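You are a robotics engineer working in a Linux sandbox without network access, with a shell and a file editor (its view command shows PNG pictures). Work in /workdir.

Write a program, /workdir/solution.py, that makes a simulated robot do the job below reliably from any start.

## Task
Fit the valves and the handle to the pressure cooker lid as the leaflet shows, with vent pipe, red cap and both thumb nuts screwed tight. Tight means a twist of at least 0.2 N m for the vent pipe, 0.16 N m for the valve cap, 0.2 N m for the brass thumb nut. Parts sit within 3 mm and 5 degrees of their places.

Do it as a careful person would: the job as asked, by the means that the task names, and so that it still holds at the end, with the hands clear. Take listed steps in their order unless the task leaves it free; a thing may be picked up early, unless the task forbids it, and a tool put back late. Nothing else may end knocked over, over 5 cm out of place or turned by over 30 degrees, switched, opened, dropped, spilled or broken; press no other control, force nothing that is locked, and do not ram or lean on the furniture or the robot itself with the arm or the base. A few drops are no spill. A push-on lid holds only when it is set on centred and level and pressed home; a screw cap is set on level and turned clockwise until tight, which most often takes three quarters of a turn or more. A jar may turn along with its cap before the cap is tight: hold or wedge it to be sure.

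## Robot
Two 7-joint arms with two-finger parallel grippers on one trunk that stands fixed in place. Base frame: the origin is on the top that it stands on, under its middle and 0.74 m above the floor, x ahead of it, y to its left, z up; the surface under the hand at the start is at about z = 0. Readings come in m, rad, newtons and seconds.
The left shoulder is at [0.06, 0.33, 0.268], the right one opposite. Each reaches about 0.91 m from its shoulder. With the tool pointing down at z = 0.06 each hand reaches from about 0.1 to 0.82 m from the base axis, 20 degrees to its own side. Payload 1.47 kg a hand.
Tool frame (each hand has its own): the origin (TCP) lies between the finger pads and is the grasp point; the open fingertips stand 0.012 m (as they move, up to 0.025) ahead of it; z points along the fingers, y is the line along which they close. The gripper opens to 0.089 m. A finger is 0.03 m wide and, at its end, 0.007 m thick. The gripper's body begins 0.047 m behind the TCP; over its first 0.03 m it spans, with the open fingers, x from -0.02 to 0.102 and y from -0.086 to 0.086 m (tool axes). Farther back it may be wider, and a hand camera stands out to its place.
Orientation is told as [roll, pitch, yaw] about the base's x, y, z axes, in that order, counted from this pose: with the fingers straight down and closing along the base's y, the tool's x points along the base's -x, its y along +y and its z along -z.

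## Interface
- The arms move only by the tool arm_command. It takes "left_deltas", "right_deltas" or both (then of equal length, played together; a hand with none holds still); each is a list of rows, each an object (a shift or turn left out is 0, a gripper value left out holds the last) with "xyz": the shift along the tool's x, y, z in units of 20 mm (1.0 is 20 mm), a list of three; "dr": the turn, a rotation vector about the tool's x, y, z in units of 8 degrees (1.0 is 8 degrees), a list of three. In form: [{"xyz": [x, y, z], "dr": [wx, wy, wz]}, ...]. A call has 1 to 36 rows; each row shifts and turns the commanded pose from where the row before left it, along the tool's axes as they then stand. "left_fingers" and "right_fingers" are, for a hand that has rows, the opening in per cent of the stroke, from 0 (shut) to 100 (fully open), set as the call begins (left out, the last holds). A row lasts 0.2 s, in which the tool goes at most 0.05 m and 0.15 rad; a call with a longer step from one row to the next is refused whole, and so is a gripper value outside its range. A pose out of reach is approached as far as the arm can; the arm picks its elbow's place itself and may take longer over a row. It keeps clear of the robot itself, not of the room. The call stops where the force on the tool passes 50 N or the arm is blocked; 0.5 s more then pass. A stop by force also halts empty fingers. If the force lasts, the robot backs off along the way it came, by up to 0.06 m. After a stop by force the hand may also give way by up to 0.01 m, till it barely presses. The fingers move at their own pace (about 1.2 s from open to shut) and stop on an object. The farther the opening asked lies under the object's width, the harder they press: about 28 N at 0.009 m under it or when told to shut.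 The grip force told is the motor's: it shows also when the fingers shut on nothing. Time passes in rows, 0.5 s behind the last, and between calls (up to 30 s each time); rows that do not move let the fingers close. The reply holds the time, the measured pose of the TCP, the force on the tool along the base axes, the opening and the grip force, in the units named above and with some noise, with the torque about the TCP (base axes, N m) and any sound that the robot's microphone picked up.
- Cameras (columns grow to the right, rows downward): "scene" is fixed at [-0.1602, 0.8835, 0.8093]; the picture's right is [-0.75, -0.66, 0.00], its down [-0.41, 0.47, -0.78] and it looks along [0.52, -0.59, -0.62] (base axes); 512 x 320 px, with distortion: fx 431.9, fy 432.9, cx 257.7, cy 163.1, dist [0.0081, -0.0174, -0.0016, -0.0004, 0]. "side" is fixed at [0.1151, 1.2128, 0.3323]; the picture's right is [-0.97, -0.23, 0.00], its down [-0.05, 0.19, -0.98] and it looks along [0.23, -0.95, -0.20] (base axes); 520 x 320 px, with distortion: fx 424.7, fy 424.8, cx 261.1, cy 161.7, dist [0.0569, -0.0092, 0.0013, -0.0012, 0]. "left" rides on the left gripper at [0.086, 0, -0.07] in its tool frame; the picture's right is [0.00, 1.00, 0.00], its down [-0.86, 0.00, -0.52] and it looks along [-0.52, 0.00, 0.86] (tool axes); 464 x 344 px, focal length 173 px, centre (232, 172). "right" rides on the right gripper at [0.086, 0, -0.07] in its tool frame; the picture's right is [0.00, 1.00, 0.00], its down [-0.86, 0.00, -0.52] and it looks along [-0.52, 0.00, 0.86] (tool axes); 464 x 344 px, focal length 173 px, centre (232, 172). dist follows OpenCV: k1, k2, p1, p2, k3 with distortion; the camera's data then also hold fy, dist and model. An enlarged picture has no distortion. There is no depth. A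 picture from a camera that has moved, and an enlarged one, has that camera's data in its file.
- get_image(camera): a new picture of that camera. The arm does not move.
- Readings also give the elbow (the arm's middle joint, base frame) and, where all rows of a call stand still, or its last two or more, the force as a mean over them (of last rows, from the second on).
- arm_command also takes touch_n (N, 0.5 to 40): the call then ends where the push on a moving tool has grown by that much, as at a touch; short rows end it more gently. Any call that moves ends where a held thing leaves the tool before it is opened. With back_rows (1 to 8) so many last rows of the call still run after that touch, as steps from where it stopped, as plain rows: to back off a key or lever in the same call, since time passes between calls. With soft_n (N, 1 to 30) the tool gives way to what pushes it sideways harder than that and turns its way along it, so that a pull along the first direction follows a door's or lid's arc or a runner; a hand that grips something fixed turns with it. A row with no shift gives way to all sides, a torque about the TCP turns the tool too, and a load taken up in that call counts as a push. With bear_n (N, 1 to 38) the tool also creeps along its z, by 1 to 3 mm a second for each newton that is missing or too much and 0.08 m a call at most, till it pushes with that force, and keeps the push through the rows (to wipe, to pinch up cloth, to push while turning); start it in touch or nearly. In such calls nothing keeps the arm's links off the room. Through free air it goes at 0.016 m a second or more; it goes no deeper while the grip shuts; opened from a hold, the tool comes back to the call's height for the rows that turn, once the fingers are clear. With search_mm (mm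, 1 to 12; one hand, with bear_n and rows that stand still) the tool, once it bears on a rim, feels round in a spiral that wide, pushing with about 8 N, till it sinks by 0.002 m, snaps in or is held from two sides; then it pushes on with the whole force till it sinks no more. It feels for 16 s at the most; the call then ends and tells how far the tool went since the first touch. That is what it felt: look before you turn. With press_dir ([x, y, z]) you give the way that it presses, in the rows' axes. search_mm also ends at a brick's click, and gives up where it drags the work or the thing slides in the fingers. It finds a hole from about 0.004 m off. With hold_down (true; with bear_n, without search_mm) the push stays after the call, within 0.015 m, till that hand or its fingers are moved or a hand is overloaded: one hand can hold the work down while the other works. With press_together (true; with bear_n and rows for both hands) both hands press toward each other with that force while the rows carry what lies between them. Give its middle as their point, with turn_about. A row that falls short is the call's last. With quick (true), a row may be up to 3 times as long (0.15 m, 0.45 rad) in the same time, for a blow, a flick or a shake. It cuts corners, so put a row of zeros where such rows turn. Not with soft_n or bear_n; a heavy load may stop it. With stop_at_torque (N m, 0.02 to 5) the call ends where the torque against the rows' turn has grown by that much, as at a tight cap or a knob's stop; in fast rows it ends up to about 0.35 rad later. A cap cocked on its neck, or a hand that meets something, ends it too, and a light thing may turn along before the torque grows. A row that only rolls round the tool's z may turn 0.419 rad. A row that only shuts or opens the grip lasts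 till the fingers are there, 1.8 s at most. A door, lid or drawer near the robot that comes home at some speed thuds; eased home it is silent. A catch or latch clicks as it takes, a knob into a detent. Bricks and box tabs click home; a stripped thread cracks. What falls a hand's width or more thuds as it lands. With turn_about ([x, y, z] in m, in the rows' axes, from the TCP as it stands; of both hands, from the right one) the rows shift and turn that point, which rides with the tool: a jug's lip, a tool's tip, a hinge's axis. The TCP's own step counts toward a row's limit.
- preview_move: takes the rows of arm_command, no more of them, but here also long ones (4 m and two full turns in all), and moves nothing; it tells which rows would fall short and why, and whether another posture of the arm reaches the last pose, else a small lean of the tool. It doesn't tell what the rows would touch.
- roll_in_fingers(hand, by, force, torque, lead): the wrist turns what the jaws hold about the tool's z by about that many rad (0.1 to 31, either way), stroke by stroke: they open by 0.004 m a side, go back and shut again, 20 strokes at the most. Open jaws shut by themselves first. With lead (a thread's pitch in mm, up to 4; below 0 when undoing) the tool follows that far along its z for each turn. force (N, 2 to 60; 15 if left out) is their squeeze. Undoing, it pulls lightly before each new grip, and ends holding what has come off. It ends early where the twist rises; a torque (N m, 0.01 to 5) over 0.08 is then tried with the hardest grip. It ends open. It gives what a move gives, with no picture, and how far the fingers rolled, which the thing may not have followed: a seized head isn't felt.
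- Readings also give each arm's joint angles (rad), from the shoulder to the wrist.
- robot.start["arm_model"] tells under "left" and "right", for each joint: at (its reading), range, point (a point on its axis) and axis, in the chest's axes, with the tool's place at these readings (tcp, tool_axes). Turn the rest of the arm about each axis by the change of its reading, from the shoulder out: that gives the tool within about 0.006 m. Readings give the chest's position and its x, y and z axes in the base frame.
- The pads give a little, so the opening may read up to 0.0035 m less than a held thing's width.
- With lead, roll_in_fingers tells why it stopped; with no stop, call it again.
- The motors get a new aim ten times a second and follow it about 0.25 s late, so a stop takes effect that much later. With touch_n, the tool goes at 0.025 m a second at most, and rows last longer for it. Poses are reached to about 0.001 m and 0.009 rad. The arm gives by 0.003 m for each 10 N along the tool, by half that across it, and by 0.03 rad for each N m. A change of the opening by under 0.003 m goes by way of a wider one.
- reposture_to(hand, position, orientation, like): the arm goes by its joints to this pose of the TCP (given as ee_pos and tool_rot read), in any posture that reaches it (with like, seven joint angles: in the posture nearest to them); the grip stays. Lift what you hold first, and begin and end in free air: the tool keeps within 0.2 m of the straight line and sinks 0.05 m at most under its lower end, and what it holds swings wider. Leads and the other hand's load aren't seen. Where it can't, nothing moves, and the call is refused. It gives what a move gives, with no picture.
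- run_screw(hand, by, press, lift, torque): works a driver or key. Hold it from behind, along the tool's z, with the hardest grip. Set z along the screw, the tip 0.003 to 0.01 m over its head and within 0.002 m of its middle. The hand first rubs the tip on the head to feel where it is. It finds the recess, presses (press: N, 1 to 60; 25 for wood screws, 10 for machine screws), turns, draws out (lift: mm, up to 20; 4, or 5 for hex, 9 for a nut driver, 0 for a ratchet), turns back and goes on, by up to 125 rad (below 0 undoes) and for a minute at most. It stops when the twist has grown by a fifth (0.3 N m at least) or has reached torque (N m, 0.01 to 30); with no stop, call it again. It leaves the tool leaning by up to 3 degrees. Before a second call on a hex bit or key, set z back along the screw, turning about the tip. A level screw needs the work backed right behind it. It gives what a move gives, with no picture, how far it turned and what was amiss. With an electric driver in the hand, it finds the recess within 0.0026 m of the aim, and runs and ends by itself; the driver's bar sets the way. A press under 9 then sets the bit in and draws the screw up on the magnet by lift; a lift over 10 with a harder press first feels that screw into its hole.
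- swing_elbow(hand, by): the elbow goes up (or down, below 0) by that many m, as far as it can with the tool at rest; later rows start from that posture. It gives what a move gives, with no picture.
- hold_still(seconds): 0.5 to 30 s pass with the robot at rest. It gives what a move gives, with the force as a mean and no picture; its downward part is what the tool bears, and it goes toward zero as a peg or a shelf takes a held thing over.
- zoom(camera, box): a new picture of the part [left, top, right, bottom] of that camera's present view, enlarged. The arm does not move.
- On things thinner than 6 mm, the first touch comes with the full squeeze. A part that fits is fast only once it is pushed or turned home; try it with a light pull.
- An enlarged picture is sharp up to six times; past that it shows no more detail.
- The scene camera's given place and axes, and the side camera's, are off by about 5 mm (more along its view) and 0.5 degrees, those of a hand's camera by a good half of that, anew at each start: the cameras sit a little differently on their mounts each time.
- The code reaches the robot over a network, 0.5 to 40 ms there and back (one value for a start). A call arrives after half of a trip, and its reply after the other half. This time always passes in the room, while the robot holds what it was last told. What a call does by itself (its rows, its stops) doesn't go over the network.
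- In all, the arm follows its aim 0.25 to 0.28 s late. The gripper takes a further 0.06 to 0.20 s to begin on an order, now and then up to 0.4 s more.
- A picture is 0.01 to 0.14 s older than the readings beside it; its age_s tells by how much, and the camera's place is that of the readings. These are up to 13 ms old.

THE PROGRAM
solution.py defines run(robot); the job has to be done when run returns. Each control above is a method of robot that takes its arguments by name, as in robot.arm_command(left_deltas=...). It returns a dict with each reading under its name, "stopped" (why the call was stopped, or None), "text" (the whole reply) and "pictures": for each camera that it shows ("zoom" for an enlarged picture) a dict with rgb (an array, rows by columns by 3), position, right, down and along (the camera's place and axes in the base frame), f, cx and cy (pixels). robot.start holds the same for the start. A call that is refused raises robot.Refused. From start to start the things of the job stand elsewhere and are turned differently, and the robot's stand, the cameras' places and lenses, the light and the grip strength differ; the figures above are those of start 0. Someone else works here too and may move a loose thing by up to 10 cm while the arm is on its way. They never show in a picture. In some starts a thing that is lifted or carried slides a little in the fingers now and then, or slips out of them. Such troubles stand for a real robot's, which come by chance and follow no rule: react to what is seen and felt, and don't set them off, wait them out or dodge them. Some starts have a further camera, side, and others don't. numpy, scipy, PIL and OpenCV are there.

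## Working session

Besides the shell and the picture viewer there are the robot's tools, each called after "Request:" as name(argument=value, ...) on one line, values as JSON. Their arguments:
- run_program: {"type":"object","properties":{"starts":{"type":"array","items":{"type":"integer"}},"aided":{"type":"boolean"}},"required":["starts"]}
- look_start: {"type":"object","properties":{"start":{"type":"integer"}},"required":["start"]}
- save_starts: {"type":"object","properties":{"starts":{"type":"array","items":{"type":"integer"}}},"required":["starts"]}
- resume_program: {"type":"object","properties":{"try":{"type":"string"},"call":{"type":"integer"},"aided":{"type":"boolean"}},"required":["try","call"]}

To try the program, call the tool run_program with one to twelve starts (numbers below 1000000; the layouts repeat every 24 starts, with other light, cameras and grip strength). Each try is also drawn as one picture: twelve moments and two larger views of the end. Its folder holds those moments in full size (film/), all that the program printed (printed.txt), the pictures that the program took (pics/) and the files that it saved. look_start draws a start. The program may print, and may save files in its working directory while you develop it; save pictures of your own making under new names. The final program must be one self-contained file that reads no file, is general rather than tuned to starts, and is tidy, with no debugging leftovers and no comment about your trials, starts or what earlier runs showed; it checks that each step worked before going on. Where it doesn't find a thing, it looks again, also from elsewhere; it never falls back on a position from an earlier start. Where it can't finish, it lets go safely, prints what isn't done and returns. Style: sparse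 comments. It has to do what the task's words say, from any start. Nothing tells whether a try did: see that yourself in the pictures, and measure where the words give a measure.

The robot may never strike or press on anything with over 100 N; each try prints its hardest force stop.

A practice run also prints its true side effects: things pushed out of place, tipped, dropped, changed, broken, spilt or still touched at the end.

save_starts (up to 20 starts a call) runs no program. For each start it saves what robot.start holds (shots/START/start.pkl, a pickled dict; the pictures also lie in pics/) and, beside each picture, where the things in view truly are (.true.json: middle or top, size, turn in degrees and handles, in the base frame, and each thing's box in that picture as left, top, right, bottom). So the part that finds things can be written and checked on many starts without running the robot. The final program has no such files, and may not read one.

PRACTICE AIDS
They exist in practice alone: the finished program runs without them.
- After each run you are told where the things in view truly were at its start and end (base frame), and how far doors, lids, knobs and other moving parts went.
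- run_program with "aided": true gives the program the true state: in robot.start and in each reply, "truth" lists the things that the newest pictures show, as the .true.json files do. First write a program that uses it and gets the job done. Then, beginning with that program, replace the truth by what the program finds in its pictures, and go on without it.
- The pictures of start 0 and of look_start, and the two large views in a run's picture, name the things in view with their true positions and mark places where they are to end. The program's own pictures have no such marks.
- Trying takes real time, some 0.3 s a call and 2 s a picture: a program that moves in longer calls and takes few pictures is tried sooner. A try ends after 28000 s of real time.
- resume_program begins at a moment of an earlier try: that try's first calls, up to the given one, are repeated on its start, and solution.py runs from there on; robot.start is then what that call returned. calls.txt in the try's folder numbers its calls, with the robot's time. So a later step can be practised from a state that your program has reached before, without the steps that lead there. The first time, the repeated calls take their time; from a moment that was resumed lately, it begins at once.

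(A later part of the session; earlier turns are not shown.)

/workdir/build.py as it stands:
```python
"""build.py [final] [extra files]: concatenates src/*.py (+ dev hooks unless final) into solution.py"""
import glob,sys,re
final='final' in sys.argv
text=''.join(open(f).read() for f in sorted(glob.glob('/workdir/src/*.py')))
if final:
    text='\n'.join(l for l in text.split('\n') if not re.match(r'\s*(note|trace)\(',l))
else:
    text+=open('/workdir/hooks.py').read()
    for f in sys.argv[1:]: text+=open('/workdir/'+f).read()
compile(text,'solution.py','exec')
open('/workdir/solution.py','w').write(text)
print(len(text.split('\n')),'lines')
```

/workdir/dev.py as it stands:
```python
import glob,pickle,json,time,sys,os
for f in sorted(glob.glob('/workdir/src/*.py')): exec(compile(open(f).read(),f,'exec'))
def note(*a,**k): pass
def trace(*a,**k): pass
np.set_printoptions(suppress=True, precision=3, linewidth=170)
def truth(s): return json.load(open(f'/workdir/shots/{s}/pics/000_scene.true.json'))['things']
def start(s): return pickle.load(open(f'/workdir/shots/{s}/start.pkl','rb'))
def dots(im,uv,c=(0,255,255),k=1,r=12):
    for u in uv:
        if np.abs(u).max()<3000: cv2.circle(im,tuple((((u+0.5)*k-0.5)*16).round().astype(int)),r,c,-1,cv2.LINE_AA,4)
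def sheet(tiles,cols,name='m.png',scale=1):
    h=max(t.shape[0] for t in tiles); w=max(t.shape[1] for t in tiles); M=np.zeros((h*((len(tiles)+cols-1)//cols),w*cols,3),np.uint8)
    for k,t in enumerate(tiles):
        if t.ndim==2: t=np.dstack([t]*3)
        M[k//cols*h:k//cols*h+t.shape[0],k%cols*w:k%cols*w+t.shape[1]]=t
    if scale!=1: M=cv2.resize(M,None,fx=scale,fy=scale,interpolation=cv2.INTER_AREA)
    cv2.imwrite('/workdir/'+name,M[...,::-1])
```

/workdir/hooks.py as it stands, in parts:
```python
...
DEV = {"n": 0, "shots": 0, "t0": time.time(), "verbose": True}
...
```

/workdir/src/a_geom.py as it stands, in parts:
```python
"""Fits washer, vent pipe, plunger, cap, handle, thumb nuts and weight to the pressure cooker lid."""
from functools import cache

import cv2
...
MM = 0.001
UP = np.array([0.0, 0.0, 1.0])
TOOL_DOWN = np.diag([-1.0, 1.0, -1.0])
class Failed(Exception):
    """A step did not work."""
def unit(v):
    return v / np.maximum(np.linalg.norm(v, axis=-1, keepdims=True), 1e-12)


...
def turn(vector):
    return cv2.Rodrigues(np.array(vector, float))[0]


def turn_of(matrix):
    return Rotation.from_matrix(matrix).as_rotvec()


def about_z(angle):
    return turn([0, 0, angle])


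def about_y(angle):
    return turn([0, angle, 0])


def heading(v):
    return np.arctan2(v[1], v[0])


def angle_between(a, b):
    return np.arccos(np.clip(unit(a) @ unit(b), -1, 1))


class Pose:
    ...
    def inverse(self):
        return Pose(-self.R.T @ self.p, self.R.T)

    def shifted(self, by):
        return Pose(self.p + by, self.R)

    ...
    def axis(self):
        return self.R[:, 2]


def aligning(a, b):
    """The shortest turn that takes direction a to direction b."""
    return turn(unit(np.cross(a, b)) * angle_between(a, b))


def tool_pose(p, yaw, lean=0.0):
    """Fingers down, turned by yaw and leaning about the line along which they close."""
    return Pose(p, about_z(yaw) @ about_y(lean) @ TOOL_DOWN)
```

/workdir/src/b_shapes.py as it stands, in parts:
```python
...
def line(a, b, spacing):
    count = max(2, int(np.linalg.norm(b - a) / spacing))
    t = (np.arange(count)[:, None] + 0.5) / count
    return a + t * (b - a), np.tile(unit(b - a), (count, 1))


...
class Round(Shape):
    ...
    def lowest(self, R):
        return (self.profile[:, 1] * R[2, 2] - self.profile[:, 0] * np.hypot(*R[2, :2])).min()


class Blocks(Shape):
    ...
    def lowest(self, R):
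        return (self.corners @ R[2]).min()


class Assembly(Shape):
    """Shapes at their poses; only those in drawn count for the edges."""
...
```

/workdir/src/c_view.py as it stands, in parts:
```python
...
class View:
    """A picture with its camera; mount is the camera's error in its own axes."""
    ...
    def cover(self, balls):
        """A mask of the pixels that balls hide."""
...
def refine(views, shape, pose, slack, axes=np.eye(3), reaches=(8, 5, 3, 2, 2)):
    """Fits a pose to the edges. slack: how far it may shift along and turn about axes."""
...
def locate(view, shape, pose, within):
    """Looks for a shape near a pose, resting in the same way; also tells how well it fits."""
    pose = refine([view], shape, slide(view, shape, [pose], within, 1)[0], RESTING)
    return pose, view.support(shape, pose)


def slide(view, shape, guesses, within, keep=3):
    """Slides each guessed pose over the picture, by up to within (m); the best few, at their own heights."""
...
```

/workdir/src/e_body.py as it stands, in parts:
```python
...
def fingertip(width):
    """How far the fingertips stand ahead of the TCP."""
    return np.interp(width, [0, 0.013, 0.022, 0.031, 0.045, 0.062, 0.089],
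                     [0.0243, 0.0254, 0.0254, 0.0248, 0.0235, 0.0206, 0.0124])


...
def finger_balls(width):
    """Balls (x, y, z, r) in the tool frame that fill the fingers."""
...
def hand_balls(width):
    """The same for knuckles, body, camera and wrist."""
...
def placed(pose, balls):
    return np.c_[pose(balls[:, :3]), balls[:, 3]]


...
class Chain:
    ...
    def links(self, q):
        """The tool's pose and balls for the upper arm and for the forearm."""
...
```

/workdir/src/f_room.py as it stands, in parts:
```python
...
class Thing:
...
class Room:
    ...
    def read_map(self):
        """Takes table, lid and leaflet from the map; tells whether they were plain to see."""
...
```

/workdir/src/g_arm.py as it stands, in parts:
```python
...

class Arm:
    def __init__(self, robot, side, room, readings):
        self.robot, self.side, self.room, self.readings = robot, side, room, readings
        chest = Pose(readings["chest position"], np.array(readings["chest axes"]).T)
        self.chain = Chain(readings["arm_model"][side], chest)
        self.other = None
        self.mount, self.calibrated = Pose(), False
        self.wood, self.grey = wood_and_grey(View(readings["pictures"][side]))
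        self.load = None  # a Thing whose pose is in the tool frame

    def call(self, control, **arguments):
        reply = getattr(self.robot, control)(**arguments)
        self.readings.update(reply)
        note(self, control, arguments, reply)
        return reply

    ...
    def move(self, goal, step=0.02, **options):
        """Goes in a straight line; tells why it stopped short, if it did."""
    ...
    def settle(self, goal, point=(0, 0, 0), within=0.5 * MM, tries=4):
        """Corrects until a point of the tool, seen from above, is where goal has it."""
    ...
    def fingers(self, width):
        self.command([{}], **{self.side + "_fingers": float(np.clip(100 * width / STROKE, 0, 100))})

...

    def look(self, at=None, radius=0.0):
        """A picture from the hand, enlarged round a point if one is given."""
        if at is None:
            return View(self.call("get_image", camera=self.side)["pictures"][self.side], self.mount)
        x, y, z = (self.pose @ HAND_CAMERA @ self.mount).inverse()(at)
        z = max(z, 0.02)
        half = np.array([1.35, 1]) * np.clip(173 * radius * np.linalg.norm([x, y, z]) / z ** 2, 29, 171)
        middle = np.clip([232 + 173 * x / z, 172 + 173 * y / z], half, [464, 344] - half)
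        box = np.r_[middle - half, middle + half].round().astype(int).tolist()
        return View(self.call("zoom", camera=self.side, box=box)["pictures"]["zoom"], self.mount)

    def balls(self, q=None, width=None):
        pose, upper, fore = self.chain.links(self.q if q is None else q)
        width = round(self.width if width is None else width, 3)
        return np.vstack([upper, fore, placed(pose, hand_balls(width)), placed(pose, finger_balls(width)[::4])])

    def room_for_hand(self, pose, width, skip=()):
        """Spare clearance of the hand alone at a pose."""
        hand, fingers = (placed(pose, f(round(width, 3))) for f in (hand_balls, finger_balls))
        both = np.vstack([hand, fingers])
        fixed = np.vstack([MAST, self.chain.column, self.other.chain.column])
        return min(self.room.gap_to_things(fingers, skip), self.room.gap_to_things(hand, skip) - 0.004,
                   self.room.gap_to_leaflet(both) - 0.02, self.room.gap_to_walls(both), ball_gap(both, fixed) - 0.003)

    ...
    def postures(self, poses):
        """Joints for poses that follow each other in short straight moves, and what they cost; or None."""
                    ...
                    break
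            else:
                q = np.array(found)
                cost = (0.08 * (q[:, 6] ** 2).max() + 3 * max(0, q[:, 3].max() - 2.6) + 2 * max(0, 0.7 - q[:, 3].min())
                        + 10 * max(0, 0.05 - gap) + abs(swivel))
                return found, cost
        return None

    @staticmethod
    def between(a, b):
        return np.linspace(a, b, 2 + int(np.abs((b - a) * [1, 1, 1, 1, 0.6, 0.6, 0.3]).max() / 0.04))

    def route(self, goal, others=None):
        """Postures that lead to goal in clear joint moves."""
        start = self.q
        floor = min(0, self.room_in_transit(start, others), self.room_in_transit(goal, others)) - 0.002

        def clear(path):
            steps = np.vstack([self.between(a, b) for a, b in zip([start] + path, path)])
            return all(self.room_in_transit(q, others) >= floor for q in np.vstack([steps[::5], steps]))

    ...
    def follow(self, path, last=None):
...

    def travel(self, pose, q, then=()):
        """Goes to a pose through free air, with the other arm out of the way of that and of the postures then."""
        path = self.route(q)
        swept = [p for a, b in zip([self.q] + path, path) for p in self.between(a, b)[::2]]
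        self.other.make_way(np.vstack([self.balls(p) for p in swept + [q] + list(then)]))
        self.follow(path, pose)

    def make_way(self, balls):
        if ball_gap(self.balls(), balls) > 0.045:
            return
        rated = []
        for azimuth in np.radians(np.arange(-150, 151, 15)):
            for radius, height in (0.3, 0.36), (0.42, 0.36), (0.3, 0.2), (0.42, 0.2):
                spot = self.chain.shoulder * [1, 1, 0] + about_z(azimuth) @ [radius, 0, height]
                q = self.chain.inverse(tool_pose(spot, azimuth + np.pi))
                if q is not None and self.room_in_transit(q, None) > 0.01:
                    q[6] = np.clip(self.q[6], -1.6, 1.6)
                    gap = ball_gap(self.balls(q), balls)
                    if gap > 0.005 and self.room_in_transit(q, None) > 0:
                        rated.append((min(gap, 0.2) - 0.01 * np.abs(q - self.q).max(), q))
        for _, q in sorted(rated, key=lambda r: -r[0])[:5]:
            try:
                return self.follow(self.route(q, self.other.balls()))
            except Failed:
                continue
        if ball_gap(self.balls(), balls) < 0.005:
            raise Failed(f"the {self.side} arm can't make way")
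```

View /workdir/m.png

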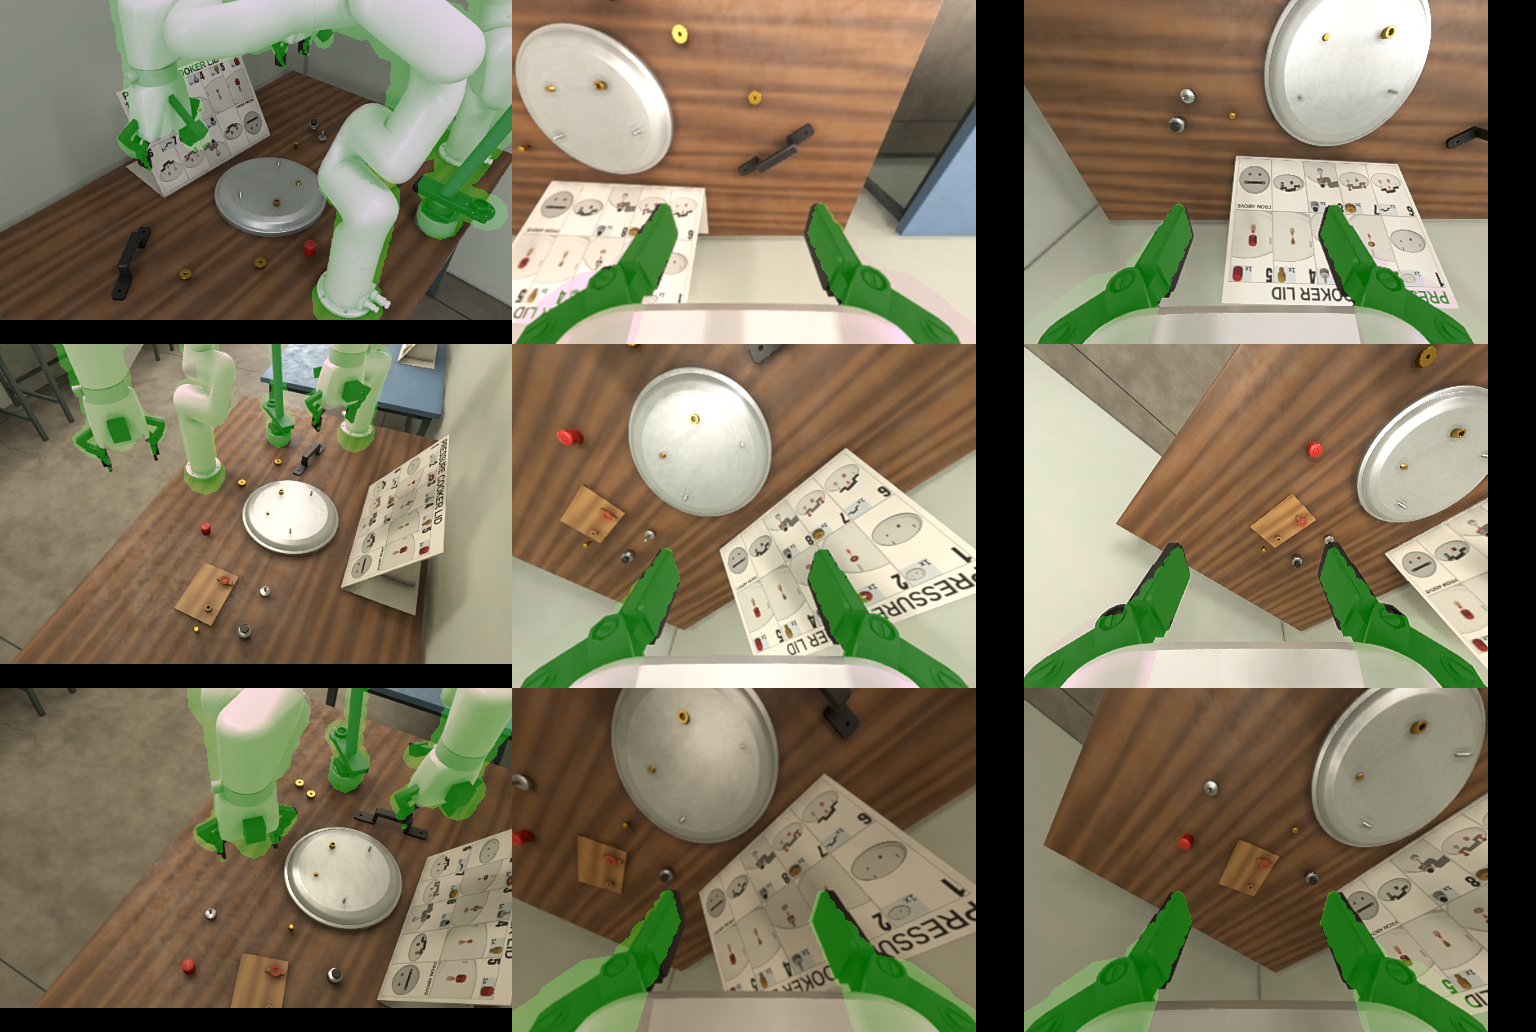

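```bash
cd /workdir; python3 - <<'EOF'
p='/workdir/src/g_arm.py'
s=open(p).read()
old=s[s.index("    def look(self"):s.index("    def balls(self")]
new='''    def look(self, at=None, radius=0.0):
        """A picture from the hand, enlarged round a point if one is given."""
        if at is None:
            return self.view_of(self.call("get_image", camera=self.side)["pictures"][self.side])
        x, y, z = (self.pose @ HAND_CAMERA @ self.mount).inverse()(at)
        z = max(z, 0.02)
        half = np.array([1.35, 1]) * np.clip(173 * radius * np.linalg.norm([x, y, z]) / z ** 2, 29, 171)
        middle = np.clip([232 + 173 * x / z, 172 + 173 * y / z], half, [464, 344] - half)
        box = np.r_[middle - half, middle + half].round().astype(int).tolist()
        return self.view_of(self.call("zoom", camera=self.side, box=box)["pictures"]["zoom"])

    def view_of(self, picture):
        view, width = View(picture, self.mount), round(self.width, 3)
        hand = np.vstack([finger_balls(width), hand_balls(width)[10:]])
        hand[:, 3] += 1.5 * MM if self.calibrated else 5 * MM
        rest = np.vstack([*self.chain.links(self.q)[1:], self.other.balls(), MAST, self.chain.column,
                          self.other.chain.column])
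        view.blind = view.cover(np.vstack([placed(self.pose, hand), rest]))
        return view

'''
s=s.replace(old,new)
old=s[s.index("    @staticmethod\n    def between"):s.index("    def route(self")]
new='''    def best(self, options, width=STROKE, skip=(), load=None):
        """The cheapest course among options of (cost, poses), or None."""
        best = None
        for cost, poses in sorted(options, key=lambda option: option[0]):
            if best and cost >= best.cost:
                break
            if any(self.room_for_hand(pose, width, skip) < 0 for pose in poses[::-1]):
                continue
            found = self.postures(poses)
            if found:
                cramped = sum(self.room_for_hand(poses[-1], width + more, skip) < 0 for more in (0.008, 0.02))
                cost += found[1] + 0.25 * cramped
                if best is None or cost < best.cost:
                    best = Course(cost, self, poses, found[0])
        return best

'''+old
s=s.replace(old,new)
s=s.replace('''class Arm:
''','''Course = namedtuple("Course", "cost arm poses postures")


class Arm:
''')
old=s[s.index("    def travel(self"):s.index("    def make_way(self")]
new='''    def travel(self, course):
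        """Goes to the beginning of a course through free air, with the other arm out of the way of it all."""
        path = self.route(course.postures[0])
        swept = [q for a, b in zip([self.q] + path, path) for q in self.between(a, b)[::2]]
        self.other.make_way(np.vstack([self.balls(q) for q in swept + course.postures]))
        self.follow(path, course.poses[0])

'''
s=s.replace(old,new)
s=s.replace("skip=(), load=None):\n        \"\"\"The cheapest","skip=()):\n        \"\"\"The cheapest")
open(p,'w').write(s)
p='/workdir/src/a_geom.py'
s=open(p).read()
s=s.replace("from functools import cache\n","from collections import namedtuple\nfrom functools import cache\n")
open(p,'w').write(s)
EOF
cat > src/h_grasp.py <<'EOF'


# ---------------------------------------------------------------- ways to hold and to put down

Grip = namedtuple("Grip", "radius foot top tips")  # the band that the pads hold; heights for the fingertips
GRIPS = {kind: Grip(r * MM, foot * MM, top * MM, np.array(tips) * MM) for kind, (r, foot, top, tips) in {
    "washer": (12.9, 0, 4, [-1.5, 0.8]),
    "vent pipe": (13.3, 0, 14, [2.5, 7]),
    "plunger": (6.4, 11.5, 21, [13]),
    "cap": (13.8, 0, 26, [8, 14]),
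    "handle": (11.2, 39, 49, [32]),
    "nut": (12.7, 0, 15, [4, 8]),
    "weight": (16, 0, 19, [5, 11])}.items()}
HOVER = 0.07
YAWS = np.radians(np.arange(0, 360, 15))


def opening(kind, spare=0.016):
    return 2 * GRIPS[kind].radius + spare


def lying(kind):
    """A round part on its side, its top toward +x."""
    R = about_y(np.pi / 2)
    return Pose(-UP * SHAPES[kind].lowest(R), R)


def rest_after(kind, slant):
    """How a part comes to rest when it is put down from a hold at that angle to its axis."""
    if abs(slant) < np.radians(60):
        return Pose()
    return lying(kind)


def slanted_hold(thing, R, slant, level):
    """The TCP, in the part's frame, that gives the pads most to hold while their corners clear the table."""
    grip, tip = GRIPS[thing.kind], fingertip(opening(thing.kind, 0))
    across, height = (a.ravel() for a in np.meshgrid(np.arange(-12, 13) * MM,
                                                     np.arange(grip.foot - 0.02, grip.top + 0.02, 0.5 * MM)))
    edge = height[:, None] * UP - across[:, None] * R[:, 0]
    corners = edge[:, None] + np.outer([-0.015, 0.015], R[:, 0])
    after = Pose(R=aligning(R[:, 2], about_y(slant) @ -UP)) if False else None
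    side = np.sign(slant)
    down = -UP if abs(slant) < np.radians(60) else unit(R[:, 2] * [1, 1, 0])
    depth = 0 if abs(slant) < np.radians(60) else thing.shape.radius
    clear = np.minimum(thing.pose(corners)[..., 2] - level, depth - corners @ down).min(1) > 0.9 * MM
    x, _, z = np.moveaxis((np.linspace(grip.foot, grip.top, 40)[:, None] * UP - edge[:, None]) @ R, -1, 0)
    held = ((np.abs(x) < 0.0145) & (z < -0.5 * MM) & (z > -0.03)).mean(1) * (grip.top - grip.foot) * clear
    best = np.argmax(held - 0.02 * np.abs(across))
    return edge[best] - tip * R[:, 2] if held[best] > min(3.5 * MM, 0.6 * (grip.top - grip.foot)) else None


def holds(thing, level, slants):
    """Options of (cost, [pose above, pose round the part]) for taking hold of it."""
    grip, tip = GRIPS[thing.kind], fingertip(opening(thing.kind, 0))
    frame = thing.pose
    if thing.kind != "handle" and abs(frame.axis[2]) < 0.999:
        y = unit(np.cross(UP, frame.axis))
        frame = Pose(frame.p, np.c_[np.cross(y, frame.axis), y, frame.axis])
    thing = Thing(thing.kind, frame)
    for spin in (0, np.pi) if thing.kind == "handle" else YAWS:
        for slant in np.radians(slants):
            R = about_z(spin) @ about_y(slant) @ TOOL_DOWN
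            _, sideways, forward = (frame.R @ R)[2]
            if forward > -np.cos(np.radians(52)) or abs(sideways) > (0.05 if slant else 0.4):
                continue
            points = [UP * (h + tip) for h in grip.tips] if slant == 0 else [slanted_hold(thing, R, slant, level)]
            for rank, point in enumerate(points):
                if point is not None:
                    pose = frame @ Pose(point, R)
                    yield 0.6 * rank + abs(slant) + 2 * abs(sideways), [pose.shifted(UP * HOVER), pose]


def placings(load, rest, yaws=YAWS, above=HOVER):
    """Options for bringing what is held to the pose rest, turned about the upright by any of yaws."""
    for yaw in yaws:
        pose = Pose(rest.p, about_z(yaw) @ rest.R) @ load.pose.inverse()
        yield 0, [pose.shifted(UP * above), pose]
EOF
sed -i '/after = Pose(R=aligning/d; /^    side = np.sign(slant)$/d' src/h_grasp.py
cat >> dev.py <<'EOF'
KINDS={'fibre washer':'washer','pressure weight':'weight','valve plunger':'plunger','lid handle':'handle','vent pipe':'vent pipe','valve cap':'cap','brass thumb nut':'nut','valve parts board':'board'}
def true_things(tr):
    out=[]
    for t in tr:
        if t['name'] in KINDS:
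            k=KINDS[t['name']]; R=about_z(np.radians(t['yaw']))@about_y(np.radians(t['tilt']))
            th=Thing(k,Pose([0,0,0],R)); th.pose=Pose(np.array(t['centre'])-R@th.shape.middle,R)
            th.pose.p[2]=t['foot_top_z'][0]-th.shape.lowest(R)
            out.append(th)
    return out
def setup(s):
    st=start(s); room=Room(); rd=dict(st)
    arms=[Arm(None,h,room,rd) for h in ('left','right')]; arms[0].other,arms[1].other=arms[1],arms[0]
    for cam in ('scene','left','right'): room.map.add(View(st['pictures'][cam]))
    room.read_map()
    T={t['name']:t for t in truth(s)}
    room.lid=Pose([*T['cooker lid']['centre'][:2],0],about_z(np.radians(T['cooker lid']['yaw'])))
    room.loose=true_things(truth(s))
    return room,arms
EOF
cat > t.py <<'EOF'
exec(open('dev.py').read())
for s in range(int(sys.argv[1]),int(sys.argv[2])):
    room,arms=setup(s); t0=time.time(); line=[]
    for th in room.loose:
        if th.kind=='board': continue
        lv=th.pose.p[2]+th.shape.lowest(th.pose.R)
        o=''
        for a in arms:
            c=a.best(holds(th,lv,[0]),opening(th.kind),[th]); mark=''
            if c is None and np.linalg.norm((th.pose.p-a.chain.shoulder)[:2])<0.9:
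                c=a.best(holds(th,lv,[-135,-50,-40,-30,-20,20,30,40,50,135]),opening(th.kind),[th]); mark='s'
            o+=(f'{c.cost:.1f}{mark}' if c else '-')+'/'
        line.append(f'{th.kind[:3]} {o[:-1]}')
    for name,(sh,p) in ON_LID.items():
        o=''
        for a in arms:
            c=a.best([(0,[tool_pose(room.lid(p.p)+UP*h,y) for h in (0.1,0.03)]) for y in YAWS],0.035,[name])
            o+=(f'{c.cost:.1f}' if c else '-')+'/'
        line.append(f'{name[:4]} {o[:-1]}')
    print(s,' | '.join(line),round(time.time()-t0,1),flush=True)
EOF
python3 t.py 0 12 > a.txt & python3 t.py 12 24 > b.txt; wait; cat a.txt b.txt; grep -h -o '"name": "valve plunger[^}]*}' shots/17/pics/000_scene.true.json;  grep -h -o '"name": "valve cap[^}]*}' shots/{5,22}/pics/000_scene.true.json
```

```text
0 was 0.0/0.5 | wei 0.0/0.0 | plu 0.0/0.0 | han 0.2/- | ven 0.0/0.0 | cap 1.7s/0.2 | nut 0.7s/0.4s | nut 0.2/- | stub 0.4/0.0 | seat 0.9/0.0 | stud 0.0/0.0 | stud 0.2/0.2 15.4
1 was -/0.0 | wei -/0.1 | plu -/0.0 | han 0.2/1.3s | ven 1.5s/0.0 | cap 0.9s/0.0 | nut 0.7s/0.0 | nut 1.2/0.0 | stub -/0.5 | seat 0.0/1.1 | stud -/0.0 | stud 0.0/0.4 18.1
2 was -/0.0 | wei -/0.0 | plu -/0.0 | han 1.6/0.1 | ven 0.8s/0.0 | cap 0.4s/0.8 | nut 0.0/1.0 | nut 0.0/1.3s | stub 0.0/0.3 | seat 0.0/0.5 | stud 0.0/0.0 | stud 0.0/0.0 16.9
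3 was -/0.0 | wei -/- | plu -/0.0 | han 0.5/0.0 | ven -/0.0 | cap -/0.0 | nut 0.0/1.1s | nut 0.5s/0.5s | stub 0.0/0.0 | seat 0.0/0.3 | stud -/0.0 | stud 0.0/0.0 20.9
4 was -/0.0 | wei -/0.0 | plu -/0.0 | han 2.1/0.0 | ven -/0.6 | cap 0.5s/0.0 | nut 0.0/0.0 | nut 0.2/0.9s | stub 0.6/0.6 | seat 0.0/1.2 | stud -/0.0 | stud 0.0/0.5 16.8
5 was 0.0/1.8 | wei 0.0/0.9 | plu 0.0/0.9 | han 0.1/- | ven 0.5s/0.5s | cap -/- | nut 0.0/0.3s | nut 1.5s/0.4 | stub 0.8/0.0 | seat 0.5/0.0 | stud 0.0/0.0 | stud 0.0/0.0 19.1
6 was -/0.0 | wei 0.3s/0.0 | plu 0.4s/0.0 | han 0.8/0.0 | ven 1.6s/0.5 | cap -/0.0 | nut 0.5/1.2s | nut 0.2/1.0s | stub 0.0/0.8 | seat 0.0/1.0 | stud 0.0/0.0 | stud 0.0/0.1 23.5
7 was -/0.0 | wei 0.5s/0.0 | plu 0.3s/0.0 | han -/0.0 | ven -/0.0 | cap 0.4s/0.0 | nut 0.3/1.5s | nut 0.3/0.6 | stub 0.0/1.1 | seat 0.0/1.2 | stud 0.0/0.1 | stud 0.0/0.2 15.8
8 was -/0.0 | wei 1.3s/0.0 | plu 0.4s/0.0 | han 1.1/0.2 | ven 0.4s/0.0 | cap -/0.0 | nut 0.4/1.5s | nut 0.1/1.2s | stub 0.0/0.1 | seat 0.0/0.4 | stud 0.0/0.0 | stud 0.0/0.0 24.1
9 was -/0.0 | wei 0.3s/0.0 | plu -/0.0 | han 0.7/0.1 | ven 0.5s/0.0 | cap 0.0/0.7s | nut 0.3/0.0 | nut 0.0/1.0 | stub 0.0/0.1 | seat 0.0/0.4 | stud 0.0/0.0 | stud 0.0/0.0 21.0
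10 was -/0.0 | wei -/0.0 | plu 0.5s/0.4 | han 0.7s/0.0 | ven 0.5s/0.0 | cap 0.8s/0.0 | nut 0.2/1.5s | nut 0.0/0.6 | stub 0.0/0.5 | seat 0.0/0.7 | stud 0.0/0.0 | stud 0.0/0.0 21.6
11 was -/0.0 | wei -/0.0 | plu 0.3s/0.0 | han 1.0/0.1 | ven 0.5s/0.0 | cap -/0.0 | nut 0.1/1.4s | nut 0.2/0.0 | stub 0.0/0.4 | seat 0.0/0.7 | stud 0.0/0.0 | stud 0.0/0.0 16.0
12 was -/0.0 | wei 0.6s/0.0 | plu 0.9s/0.1 | han 0.7s/0.0 | ven 0.4s/0.0 | cap 0.0/1.2s | nut 0.5/0.0 | nut 0.0/0.7s | stub 0.0/0.3 | seat 0.0/0.7 | stud 0.0/0.0 | stud 0.0/0.0 23.2
13 was -/0.0 | wei 0.6s/0.0 | plu 0.4s/0.0 | han 0.7s/0.0 | ven -/0.0 | cap 0.5s/0.0 | nut 0.9/0.0 | nut 0.2/1.4s | stub 0.0/0.6 | seat 0.0/0.8 | stud 0.0/0.0 | stud 0.0/0.0 19.9
14 was -/0.0 | wei 0.4s/0.0 | plu -/0.0 | han 0.5s/0.0 | ven -/0.0 | cap 0.7s/0.0 | nut 0.0/0.9s | nut 0.0/0.8 | stub 0.0/0.1 | seat 0.0/0.4 | stud 0.0/0.0 | stud 0.0/0.0 18.1
15 was -/0.0 | wei -/0.0 | plu 0.3s/0.0 | han 0.2/0.0 | ven -/0.7 | cap -/0.0 | nut 1.1/0.0 | nut 0.2/1.4s | stub 0.0/0.1 | seat 0.0/0.6 | stud 0.0/0.0 | stud 0.0/0.0 10.0
16 was -/0.0 | wei 0.5s/0.0 | plu 0.0/0.7s | han 0.5/0.0 | ven -/0.0 | cap -/0.0 | nut 1.2/0.0 | nut 0.4s/0.3s | stub 0.0/0.7 | seat 0.0/0.0 | stud 0.0/0.6 | stud 0.0/0.0 15.1
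17 was -/0.0 | wei -/0.0 | plu -/- | han 0.4/0.3 | ven -/0.0 | cap -/0.0 | nut 1.0/0.2 | nut 0.2/1.4s | stub 0.0/1.1 | seat 0.0/- | stud 0.0/0.2 | stud 0.0/1.0 13.7
18 was -/0.0 | wei 0.5s/0.0 | plu 0.4s/0.0 | han 2.0/0.1 | ven 0.2/1.6s | cap 0.4s/0.0 | nut 0.2/1.4s | nut 0.1/0.4 | stub 0.0/0.9 | seat 0.0/1.2 | stud 0.0/0.0 | stud 0.0/0.3 24.0
19 was 0.2/0.0 | wei 1.6s/0.2 | plu 1.4/0.0 | han 0.0/- | ven 0.6s/0.3s | cap 0.0/1.8 | nut 1.1s/0.8s | nut 1.4/1.0s | stub 1.1/0.0 | seat 1.3/0.0 | stud 0.1/0.0 | stud 0.4/- 22.8
20 was 0.0/0.0 | wei 0.0/0.1 | plu 0.0/0.0 | han 0.6/- | ven 0.2/0.7 | cap 0.0/0.7s | nut 0.0/0.3s | nut 0.0/- | stub -/0.0 | seat 0.8/0.0 | stud 1.4/0.0 | stud 0.1/0.0 13.1
21 was -/0.6 | wei 0.4/0.0 | plu 0.4s/0.0 | han 0.7s/0.0 | ven 1.0s/0.0 | cap 0.4s/1.2 | nut 0.9/0.0 | nut 0.7/0.0 | stub 0.0/0.0 | seat 0.0/0.7 | stud 0.0/0.0 | stud 0.0/1.2 17.4
22 was 0.0/0.1 | plu 0.8/0.0 | han 0.7/- | ven 0.0/1.1s | cap -/- | nut 1.2s/0.4s | nut 1.0/- | stub 1.4/0.0 | seat -/0.0 | stud 0.5/0.0 | stud 1.1/0.0 18.4
23 was -/0.0 | wei -/0.0 | plu -/0.0 | han 1.0/0.1 | ven -/0.0 | cap -/0.0 | nut 0.7s/1.7s | nut 0.4/0.5 | stub 0.3/0.8 | seat 0.0/1.3 | stud -/0.0 | stud 0.0/0.6 19.6
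"name": "valve plunger", "centre": [0.459, -0.346, 0.006], "size": [0.013, 0.013, 0.022], "yaw": -140.0, "tilt": 90, "foot_top_z": [-0.003, 0.016], "box": [297, 239, 306, 248]}
"name": "valve cap", "centre": [0.024, -0.212, 0.014], "size": [0.028, 0.028, 0.031], "yaw": -49.0, "tilt": 88, "foot_top_z": [-0.001, 0.028], "box": [317, 263, 332, 278]}
"name": "valve cap", "centre": [0.173, -0.161, 0.014], "size": [0.028, 0.028, 0.031], "yaw": 167.0, "tilt": 90, "foot_top_z": [-0.006, 0.033], "box": [310, 134, 323, 146]}
```

```bash
cd /workdir; cat > src/i_sight.py <<'EOF'


# ---------------------------------------------------------------- measuring with a hand's camera

def viewpoints(point, spot, yaws=YAWS):
    """Options that put a point at a given spot of the tool's frame."""
    return [(0, [Pose(point - R @ spot, R)]) for R in (tool_pose(point, yaw).R for yaw in yaws)]


def calibration_courses(arm, shape, pose):
    top = pose(UP * shape.height)
    outward = heading(top - arm.chain.shoulder) + np.pi
    courses = []
    for side, spots in [(-1, [(0, 0.08, 0.08), (0, 0, 0.16)]), (0, [(0.08, 0, 0.1), (0, 0, 0.06)]),
                        (1, [(0, 0, 0.06), (0, -0.08, 0.08)])]:
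        for spot in spots:
            options = [(abs(d) + 5 * more, viewpoints(top, np.array(spot) + UP * more, [outward + 2 * side + d])[0][1])
                       for d in (0, -0.3, 0.3, -0.6, 0.6) for more in (0, 0.04, 0.08)]
            course = arm.best([(cost, [poses[0].shifted(-0.025 * UP), poses[0]]) for cost, poses in options])
            if course:
                courses.append(Course(course.cost, arm, course.poses[1:], course.postures[1:]))
    yaws = np.array([heading(course.poses[0].R[:, 0]) for course in courses])
    return courses if len(courses) >= 5 and abs(np.exp(1j * yaws).mean()) < 0.6 else None


def calibrate(arm, courses, shape, pose, height):
    """Finds how the camera sits on the hand from views of one upright thing; returns that thing's pose."""
    shots = []

    def solution(x):
        return Pose(x[:3], turn(x[3:6])), pose.shifted([*x[6:], 0])

    def errors(x):
        mount, mark = solution(x)
        seen = np.array([(told @ mount).inverse()(mark(UP * height)) for told, _ in shots])
        misses = seen[:, :2] / seen[:, 2:] - [ray for _, ray in shots]
        return np.r_[misses.ravel() / 0.0006, x[:3] / (6 * MM), x[3:6] / 0.012]

    for course in courses:
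        arm.travel(course)
        view = arm.look(pose(shape.middle), 0.02 + shape.reach)
        seen, support = locate(view, shape, pose, 0.018)
        seen = refine([view], shape, seen, RESTING + [0, 0, 3 * MM, 0, 0, 0], reaches=(3, 2, 2))
        trace("cal", view, (shape, seen), support=support, d=(seen.p - pose.p) * 1000)
        if support > 0.45:
            ray = view.pose.inverse()(seen(UP * height))
            shots.append((view.told, ray[:2] / ray[2]))
    if len(shots) < 5:
        raise Failed("the mark for the camera is not where it was")
    fit = least_squares(errors, np.zeros(8), x_scale=0.001)
    trace("calibrated", x=fit.x * 1000, miss=fit.fun[:-6])
    if np.abs(fit.fun[:-6]).max() > 4:
        raise Failed("the views of the mark for the camera disagree")
    arm.mount, mark = solution(fit.x)
    arm.calibrated = True
    return mark


def in_hand(arm, view):
    """Measures how the load sits in the fingers; tells how well the picture bears that out."""
    load, tool = arm.load, arm.pose
    view.blind[:] = 0
    slack = np.array([3 * MM, 0.5 * MM, 3 * MM, 0.005, 0.1, 0.005])
    believed = tool @ load.pose
    seen = refine([view], load.shape, believed, slack, tool.R)
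    support = view.support(load.shape, seen)
    if support < 0.6:
        pivot = believed(UP * GRIPS[load.kind].foot)
        for tilt in np.radians([0, -15, 15, -30, 30, -50, 50]):
            R = turn(tilt * tool.R[:, 1])
            for drop in np.array([0, 3, 6, 10, -4]) * MM:
                for along in np.array([0, -4, 4, -8, 8]) * MM:
                    guess = Pose(pivot + R @ (believed.p - pivot) + tool.R @ [along, 0, drop], R @ believed.R)
                    guess = refine([view], load.shape, guess, slack, tool.R, (16, 8, 4, 2))
                    rating = view.support(load.shape, guess)
                    if rating > support + 0.02:
                        seen, support = guess, rating
            if support > 0.65:
                break
    moved = tool.inverse() @ seen
    trace("in hand", view, (load.shape, seen), support=support, p=moved.p * 1000, d=(moved.p - load.pose.p) * 1000, tilt=np.degrees(turn_of(moved.R @ load.pose.R.T)))
    load.pose = moved
    return support
EOF
cat > src/k_job.py <<'EOF'


# ---------------------------------------------------------------- the job

# marks: what is looked at to aim; meets: the part's height where it first meets its place; rise: its height at the end
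Step = namedtuple("Step", "name kind marks spot meets rise pitch")
STEPS = [Step(name, kind, marks, np.array([x, y]) * MM, meets * MM, rise * MM, pitch)
         for name, kind, marks, (x, y), meets, rise, pitch in [
    ("washer", "washer", ["stub"], (-50, 55), 10.9, 0, 0),
    ("vent pipe", "vent pipe", ["washer"], (-50, 55), 10.9, 4, 1.5),
    ("plunger", "plunger", ["seat"], (50, 55), 13.1, 1.6, 0),
    ("cap", "cap", ["seat"], (50, 55), 24.5, 0, 1.5),
    ("handle", "handle", ["vent pipe", "cap"], (0, -35), 23.5, 0, 0),
    ("first thumb nut", "nut", ["stud 1"], (-85.5, -35), 23.5, 6, 1.0),
    ("second thumb nut", "nut", ["stud 2"], (85.5, -35), 23.5, 6, 1.0),
    ("weight", "weight", ["vent pipe"], (-50, 55), 43.3, 25, 0)]]


class Job:
    def __init__(self, robot):
        self.room, self.readings = Room(), dict(robot.start)
        self.arms = [Arm(robot, side, self.room, self.readings) for side in ("left", "right")]
        self.arms[0].other, self.arms[1].other = self.arms[::-1]

    def cheapest(self, options, **conditions):
        courses = [arm.best(options, **conditions) for arm in self.arms]
        return min((c for c in courses if c), key=lambda c: c.cost, default=None)

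    def site(self, step, rise=None):
        return self.room.lid @ Pose([*step.spot, LID.height + (step.rise if rise is None else rise)])

    def mark(self, name):
        """One thing on the lid, in its own frame, with the others as cover; and its pose."""
        shape, pose = self.room.on_lid[name]
        members = [(s, pose.inverse() @ p) for s, p in self.room.on_lid.values()]
        return Assembly(members, [(shape, Pose())]), self.room.lid @ pose

    def find_lid(self):
        room = self.room
        course = self.cheapest(viewpoints(room.lid(UP * LID.height), np.array([-0.03, 0, 0.22])))
        course.arm.travel(course)
        view = course.arm.look(room.lid(UP * LID.height), 0.19)
        lid, support = locate(view, LID, room.lid, 0.12)
        fittings = Assembly(list(room.on_lid.values()))
        guesses = slide(view, fittings, [Pose(lid.p, about_z(a)) for a in np.radians(np.arange(0, 360, 3))], 0.007)
        fits = [refine([view], fittings, guess, RESTING, reaches=(3, 2, 2)) for guess in guesses]
        room.lid = max(fits, key=lambda pose: view.support(fittings, pose))
        trace("lid", view, (LID, lid), (fittings, room.lid), rim=support, fit=[view.support(fittings, f) for f in fits], p=room.lid.p * 1000, yaw=np.degrees(heading(room.lid.R[:, 0])))

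    def align_lid(self, sightings):
        """Sets the lid's pose from where named things on it were seen."""
        lid = self.room.lid
        believed = np.array([lid(self.room.on_lid[name][1].p) for name in sightings])
        seen = np.array([pose.p for pose in sightings.values()])
        R = about_z(heading(seen[-1] - seen[0]) - heading(believed[-1] - believed[0]))
        self.room.lid = Pose(R @ (lid.p - believed.mean(0)) + seen.mean(0), R @ lid.R)
        trace("align", d=(self.room.lid.p - lid.p) * 1000, turn=np.degrees(turn_of(R)[2]), p=self.room.lid.p * 1000, yaw=np.degrees(heading(self.room.lid.R[:, 0])))

    def sight(self, arm, name, view=None):
        shape, pose = self.mark(name)
        view = view or arm.look(pose(shape.middle), 0.035)
        seen, support = locate(view, shape, pose, 0.012)
        trace("mark " + name, view, (shape, seen), support=support, d=(seen.p - pose.p) * 1000)
        if support < 0.4:
            raise Failed(f"the {name} is not where it was")
        return seen

    def prepare_camera(self, arm):
        if arm.calibrated:
            return
        for name in "seat", "stub":
            shape, pose = self.room.on_lid[name][0], self.mark(name)[1]
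            courses = calibration_courses(arm, shape, pose)
            if courses:
                seen = calibrate(arm, courses, shape, pose, shape.height)
                self.align_lid({name: seen})
                other = "stub" if name == "seat" else "seat"
                self.align_lid({name: seen, other: self.sight(arm, other)})
                return
        raise Failed("no calibration")

    def site_course(self, arm, step, load):
        yaws = (0, np.pi) if step.kind == "handle" else YAWS
        options = list(placings(load, self.site(step), yaws, step.meets - step.rise + 0.03))
        return arm.best(options, opening(step.kind, 0.008), step.marks)

    def take(self, course, thing):
        arm, width = course.arm, opening(thing.kind)
        if arm.width > width + 0.003:
            arm.fingers(width)
        arm.travel(course)
        if abs(arm.width - width) > 0.003:
            arm.fingers(width)
        view = arm.look(thing.middle, thing.shape.reach + 0.012)
        seen, support = locate(view, thing.shape, thing.pose, 0.012)
        trace("take " + thing.kind, view, (thing.shape, seen), support=support, d=(seen.p - thing.pose.p) * 1000, p=seen(thing.shape.middle) * 1000)
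        if support < 0.45:
            raise Failed(f"the {thing.kind} is not where it was")
        goal = seen @ thing.pose.inverse() @ course.poses[1]
        thing.pose = seen
        tips = goal([0, 0, fingertip(width)])
        above = goal.shifted(UP * max(0.004, seen(thing.shape.corners)[:, 2].max() + 0.004 - tips[2]))
        arm.move(above)
        arm.settle(above, within=0.8 * MM)
        if arm.move(goal, touch_n=4):
            arm.move(course.poses[0])
            raise Failed(f"the fingers met something beside the {thing.kind}")
        arm.settle(goal, within=0.6 * MM)
        arm.fingers(0)
        pose = arm.pose.inverse() @ seen
        pose.p[1] = 0
        arm.load = Thing(thing.kind, pose)
        self.room.loose.remove(thing)
        arm.move(arm.pose.shifted(UP * HOVER))
        in_hand(arm, arm.look(arm.pose(arm.load.middle), min(0.1, arm.load.shape.reach + 0.008)))

    def set_on(self, arm, step):
        load = arm.load
        course = self.site_course(arm, step, load)
        arm.travel(course)
        if len(step.marks) > 1:
            self.align_lid({name: self.sight(arm, name) for name in step.marks})
            view = arm.look(arm.pose(load.middle), 0.1)
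        else:
            view = arm.look((arm.pose(load.middle) + self.site(step, step.meets).p) / 2, 0.038)
            self.align_lid({step.marks[0]: self.sight(arm, step.marks[0], view)})
        in_hand(arm, view)
        site, now = self.site(step), arm.pose @ load.pose
        R = aligning(now.axis, UP) @ now.R
        if step.kind == "handle":
            R = site.R @ about_z(np.pi * (site.R[:, 0] @ now.R[:, 0] < 0))
        goal = Pose(site.p, R) @ load.pose.inverse()
        above = goal.shifted(UP * (step.meets - step.rise + 0.003))
        points = load.pose([[-0.085, 0, 0], [0.085, 0, 0]] if step.kind == "handle" else [0, 0, 0])
        arm.move(above)
        arm.settle(above, points, 0.35 * MM, 6)
        self.report(arm, step, "above")
        arm.move(goal.shifted(-0.003 * UP), step=0.002, touch_n=3)
        self.report(arm, step, "down")
        return goal

    def report(self, arm, step, tag):
        trace(tag, part=(self.site(step, 0).inverse() @ arm.pose @ arm.load.pose).p * 1000, tcp=self.site(step, 0).inverse()(arm.pose.p) * 1000)

    def inspect(self, arm, step):
        shape = SHAPES[step.kind]
        view = arm.look(self.site(step)(shape.middle), shape.reach + 0.012)
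        guesses = [self.site(step, step.rise + dz * MM) for dz in range(-6, 22, 2)]
        fits = [refine([view], shape, g, np.array([0.3 * MM, 0.3 * MM, 5 * MM, 0.02, 0.02, 0.02])) for g in guesses]
        seen = max(fits, key=lambda pose: view.support(shape, pose))
        trace("inspect", view, (shape, seen), support=view.support(shape, seen), p=self.site(step, 0).inverse()(seen.p) * 1000, tilt=np.degrees(angle_between(seen.axis, UP)))
        return seen
EOF
cat > x1.py <<'EOF'


KINDS={'fibre washer':'washer','pressure weight':'weight','valve plunger':'plunger','lid handle':'handle','vent pipe':'vent pipe','valve cap':'cap','brass thumb nut':'nut','valve parts board':'board'}
def run(robot):
    job=Job(robot); room=job.room
    for cam in ('scene','left','right'): room.map.add(View(robot.start['pictures'][cam]))
    room.read_map()
    for t in robot.start['truth']:
        if t['name'] in KINDS:
            room.loose.append(Thing(KINDS[t['name']],Pose([*t['centre'][:2],t['foot_top_z'][0]],about_z(np.radians(t['yaw'])))))
    try:
        job.find_lid()
        for arm in job.arms: job.prepare_camera(arm)
        for step in STEPS:
            print('=====',step.name, time.time()-DEV['t0'])
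            thing=[t for t in room.loose if t.kind==step.kind][0]
            cs=[]
            for arm in job.arms:
                c=arm.best(holds(thing,0,[0]),opening(thing.kind),[thing])
                if c:
                    d=job.site_course(arm,step,Thing(thing.kind,c.poses[1].inverse()@thing.pose))
                    if d: cs.append((c.cost+d.cost,c))
            c=min(cs,key=lambda x:x[0])[1]; arm=c.arm
            job.take(c,thing)
            goal=job.set_on(arm,step)
            if step.pitch:
                for k in range(5):
                    r=arm.call('roll_in_fingers',hand=arm.side,by=31,force=15,torque=0.3,lead=step.pitch)
                    job.report(arm,step,'rolled')
                    print(r['text'])
                    if r['stopped'] or 'twist' in r['text']: break
            arm.fingers(opening(step.kind,0.012))
            arm.load=None
            arm.move(arm.pose.shifted(UP*0.07))
            seen=job.inspect(arm,step)
            room.on_lid[step.name]=(SHAPES[step.kind],Pose([*step.spot,seen.p[2]]))
    except Exception:
        traceback.print_exc(file=__import__('sys').stdout)
EOF
python3 build.py x1.py
```

```text
1292 lines
```

Request:
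run_program(starts=[9], aided=true)

```text
start 9: the program ran to its end; ended at 85 s after 39 calls; force stops 0; side effects: none; picture: runs/008_start9/film.png
truly, at the start (base frame, m): cooker lid middle [0.416, -0.148, 0.03], turned 131.0 degrees; fibre washer middle [0.551, -0.418, 0.018], turned -73.0 degrees; pressure weight middle [0.633, -0.211, 0.019], turned 58.0 degrees; valve plunger middle [0.688, -0.288, 0.011], turned 75.0 degrees; lid handle middle [0.174, 0.03, 0.025], turned -49.0 degrees; vent pipe middle [0.617, -0.284, 0.02], turned -123.0 degrees; valve cap middle [0.26, -0.338, 0.016], turned -121.0 degrees; brass thumb nut middle [0.32, 0.109, 0.008], turned 58.0 degrees; brass thumb nut middle [0.15, -0.071, 0.008], turned 165.0 degrees; valve parts board middle [0.537, -0.47, 0.01], turned -73.0 degrees; leaflet middle [0.632, 0.042, 0.133], turned -47.0 degrees
truly, at the end (base frame, m): cooker lid middle [0.416, -0.148, 0.03], turned 131.0 degrees; fibre washer middle [0.551, -0.418, 0.018], turned -73.0 degrees; pressure weight middle [0.633, -0.211, 0.019], turned 58.0 degrees; valve plunger middle [0.688, -0.288, 0.011], turned 75.0 degrees; lid handle middle [0.174, 0.03, 0.025], turned -49.0 degrees; vent pipe middle [0.617, -0.284, 0.02], turned -123.0 degrees; valve cap middle [0.26, -0.338, 0.016], turned -121.0 degrees; brass thumb nut middle [0.32, 0.109, 0.008], turned 58.0 degrees; brass thumb nut middle [0.15, -0.071, 0.008], turned 165.0 degrees; leaflet middle [0.632, 0.042, 0.133], turned -47.0 degrees; valve parts board middle [0.537, -0.47, 0.01], turned -73.0 degrees
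 [3] lid rim=0.73 fit=[0.82 0.85 0.47] p=[ 418.81 -147.69   -0.  ] yaw=130.19
 [10] cal support=0.76 d=[-2.06  0.89 -3.44]
 [12] cal support=0.92 d=[-2.3   0.84 -3.15]
 [14] cal support=0.86 d=[-4.13 -3.27 -2.12]
 [16] cal support=0.64 d=[-4.06 -3.02 -3.76]
 [18] cal support=0.67 d=[ 0.1  -2.22 -3.63]
 [20] cal support=0.65 d=[ 0.23 -1.9  -4.2 ]
 [20] calibrated x=[-2.87  3.26 -2.71  5.77  3.34 -6.88 -1.99 -1.44] miss=[ 0.26 -0.71  0.61 -0.69  1.29  0.81 -2.68 -1.12  1.42  0.25 -0.79  1.26]
 [20] align d=[-1.99 -1.44  0.  ] turn=0.0 p=[ 416.82 -149.13   -0.  ] yaw=130.19
 [21] mark stub support=0.78 d=[ 1.68  1.65 -0.  ]
 [21] align d=[-0.01  1.8  -0.  ] turn=1.35 p=[ 416.81 -147.33   -0.  ] yaw=131.54
 [28] cal support=0.71 d=[-2.41  0.13  0.28]
 [30] cal support=0.86 d=[-0.24 -1.9   3.15]
 [32] cal support=0.89 d=[1.08 0.24 4.96]
 [34] cal support=0.67 d=[-1.21 -1.35  1.23]
 [36] cal support=0.62 d=[-1.79  0.29  4.07]
 [38] cal support=0.7 d=[-2.58  0.29  4.19]
 [38] calibrated x=[-2.3  -1.9   3.96 -6.29 12.94 -5.08 -0.78 -0.71] miss=[ 1.37  1.36 -1.26 -2.11 -0.61  1.13 -0.31 -1.18 -0.31  0.26  0.71  0.28]
 [38] align d=[-0.78 -0.71  0.  ] turn=0.0 p=[ 416.03 -148.04   -0.  ] yaw=131.54
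 [39] mark stub support=0.0 d=[-17.8    4.88  -0.  ]
Traceback (most recent call last):
  File "solution.py", line 1266, in run
    for arm in job.arms: job.prepare_camera(arm)
                         ~~~~~~~~~~~~~~~~~~^^^^^
  File "solution.py", line 1147, in prepare_camera
    self.align_lid({name: seen, other: self.sight(arm, other)})
                                       ~~~~~~~~~~^^^^^^^^^^^^
  File "solution.py", line 1134, in sight
    raise Failed(f"the {name} is not where it was")
<run_path>.Failed: the stub is not where it was
```

```bash
cd /workdir; cat > fits.py <<'EOF'
import sys,glob,cv2,numpy as np,re
d=glob.glob(f'/workdir/runs/{int(sys.argv[1]):03d}_*')[0]
lo=int(sys.argv[2]) if len(sys.argv)>2 else 0; hi=int(sys.argv[3]) if len(sys.argv)>3 else 99999
fs=[f for f in sorted(glob.glob(d+'/fit_*.jpg')) if lo<=int(f.split('fit_')[1][:4])<=hi]
ims=[cv2.imread(f) for f in fs]; n=len(ims); cols=min(n,4 if n<=16 else 5 if n<=25 else 6)
h=max(i.shape[0] for i in ims); w=max(i.shape[1] for i in ims)
M=np.zeros((h*((n+cols-1)//cols),w*cols,3),np.uint8)
for k,i in enumerate(ims): M[k//cols*h:k//cols*h+i.shape[0],k%cols*w:k%cols*w+i.shape[1]]=i
s=min(1,1860/M.shape[1])
cv2.imwrite('/workdir/m.png',cv2.resize(M,None,fx=s,fy=s,interpolation=cv2.INTER_AREA)); print(n)
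EOF
python3 fits.py 8
```

```text
15
```

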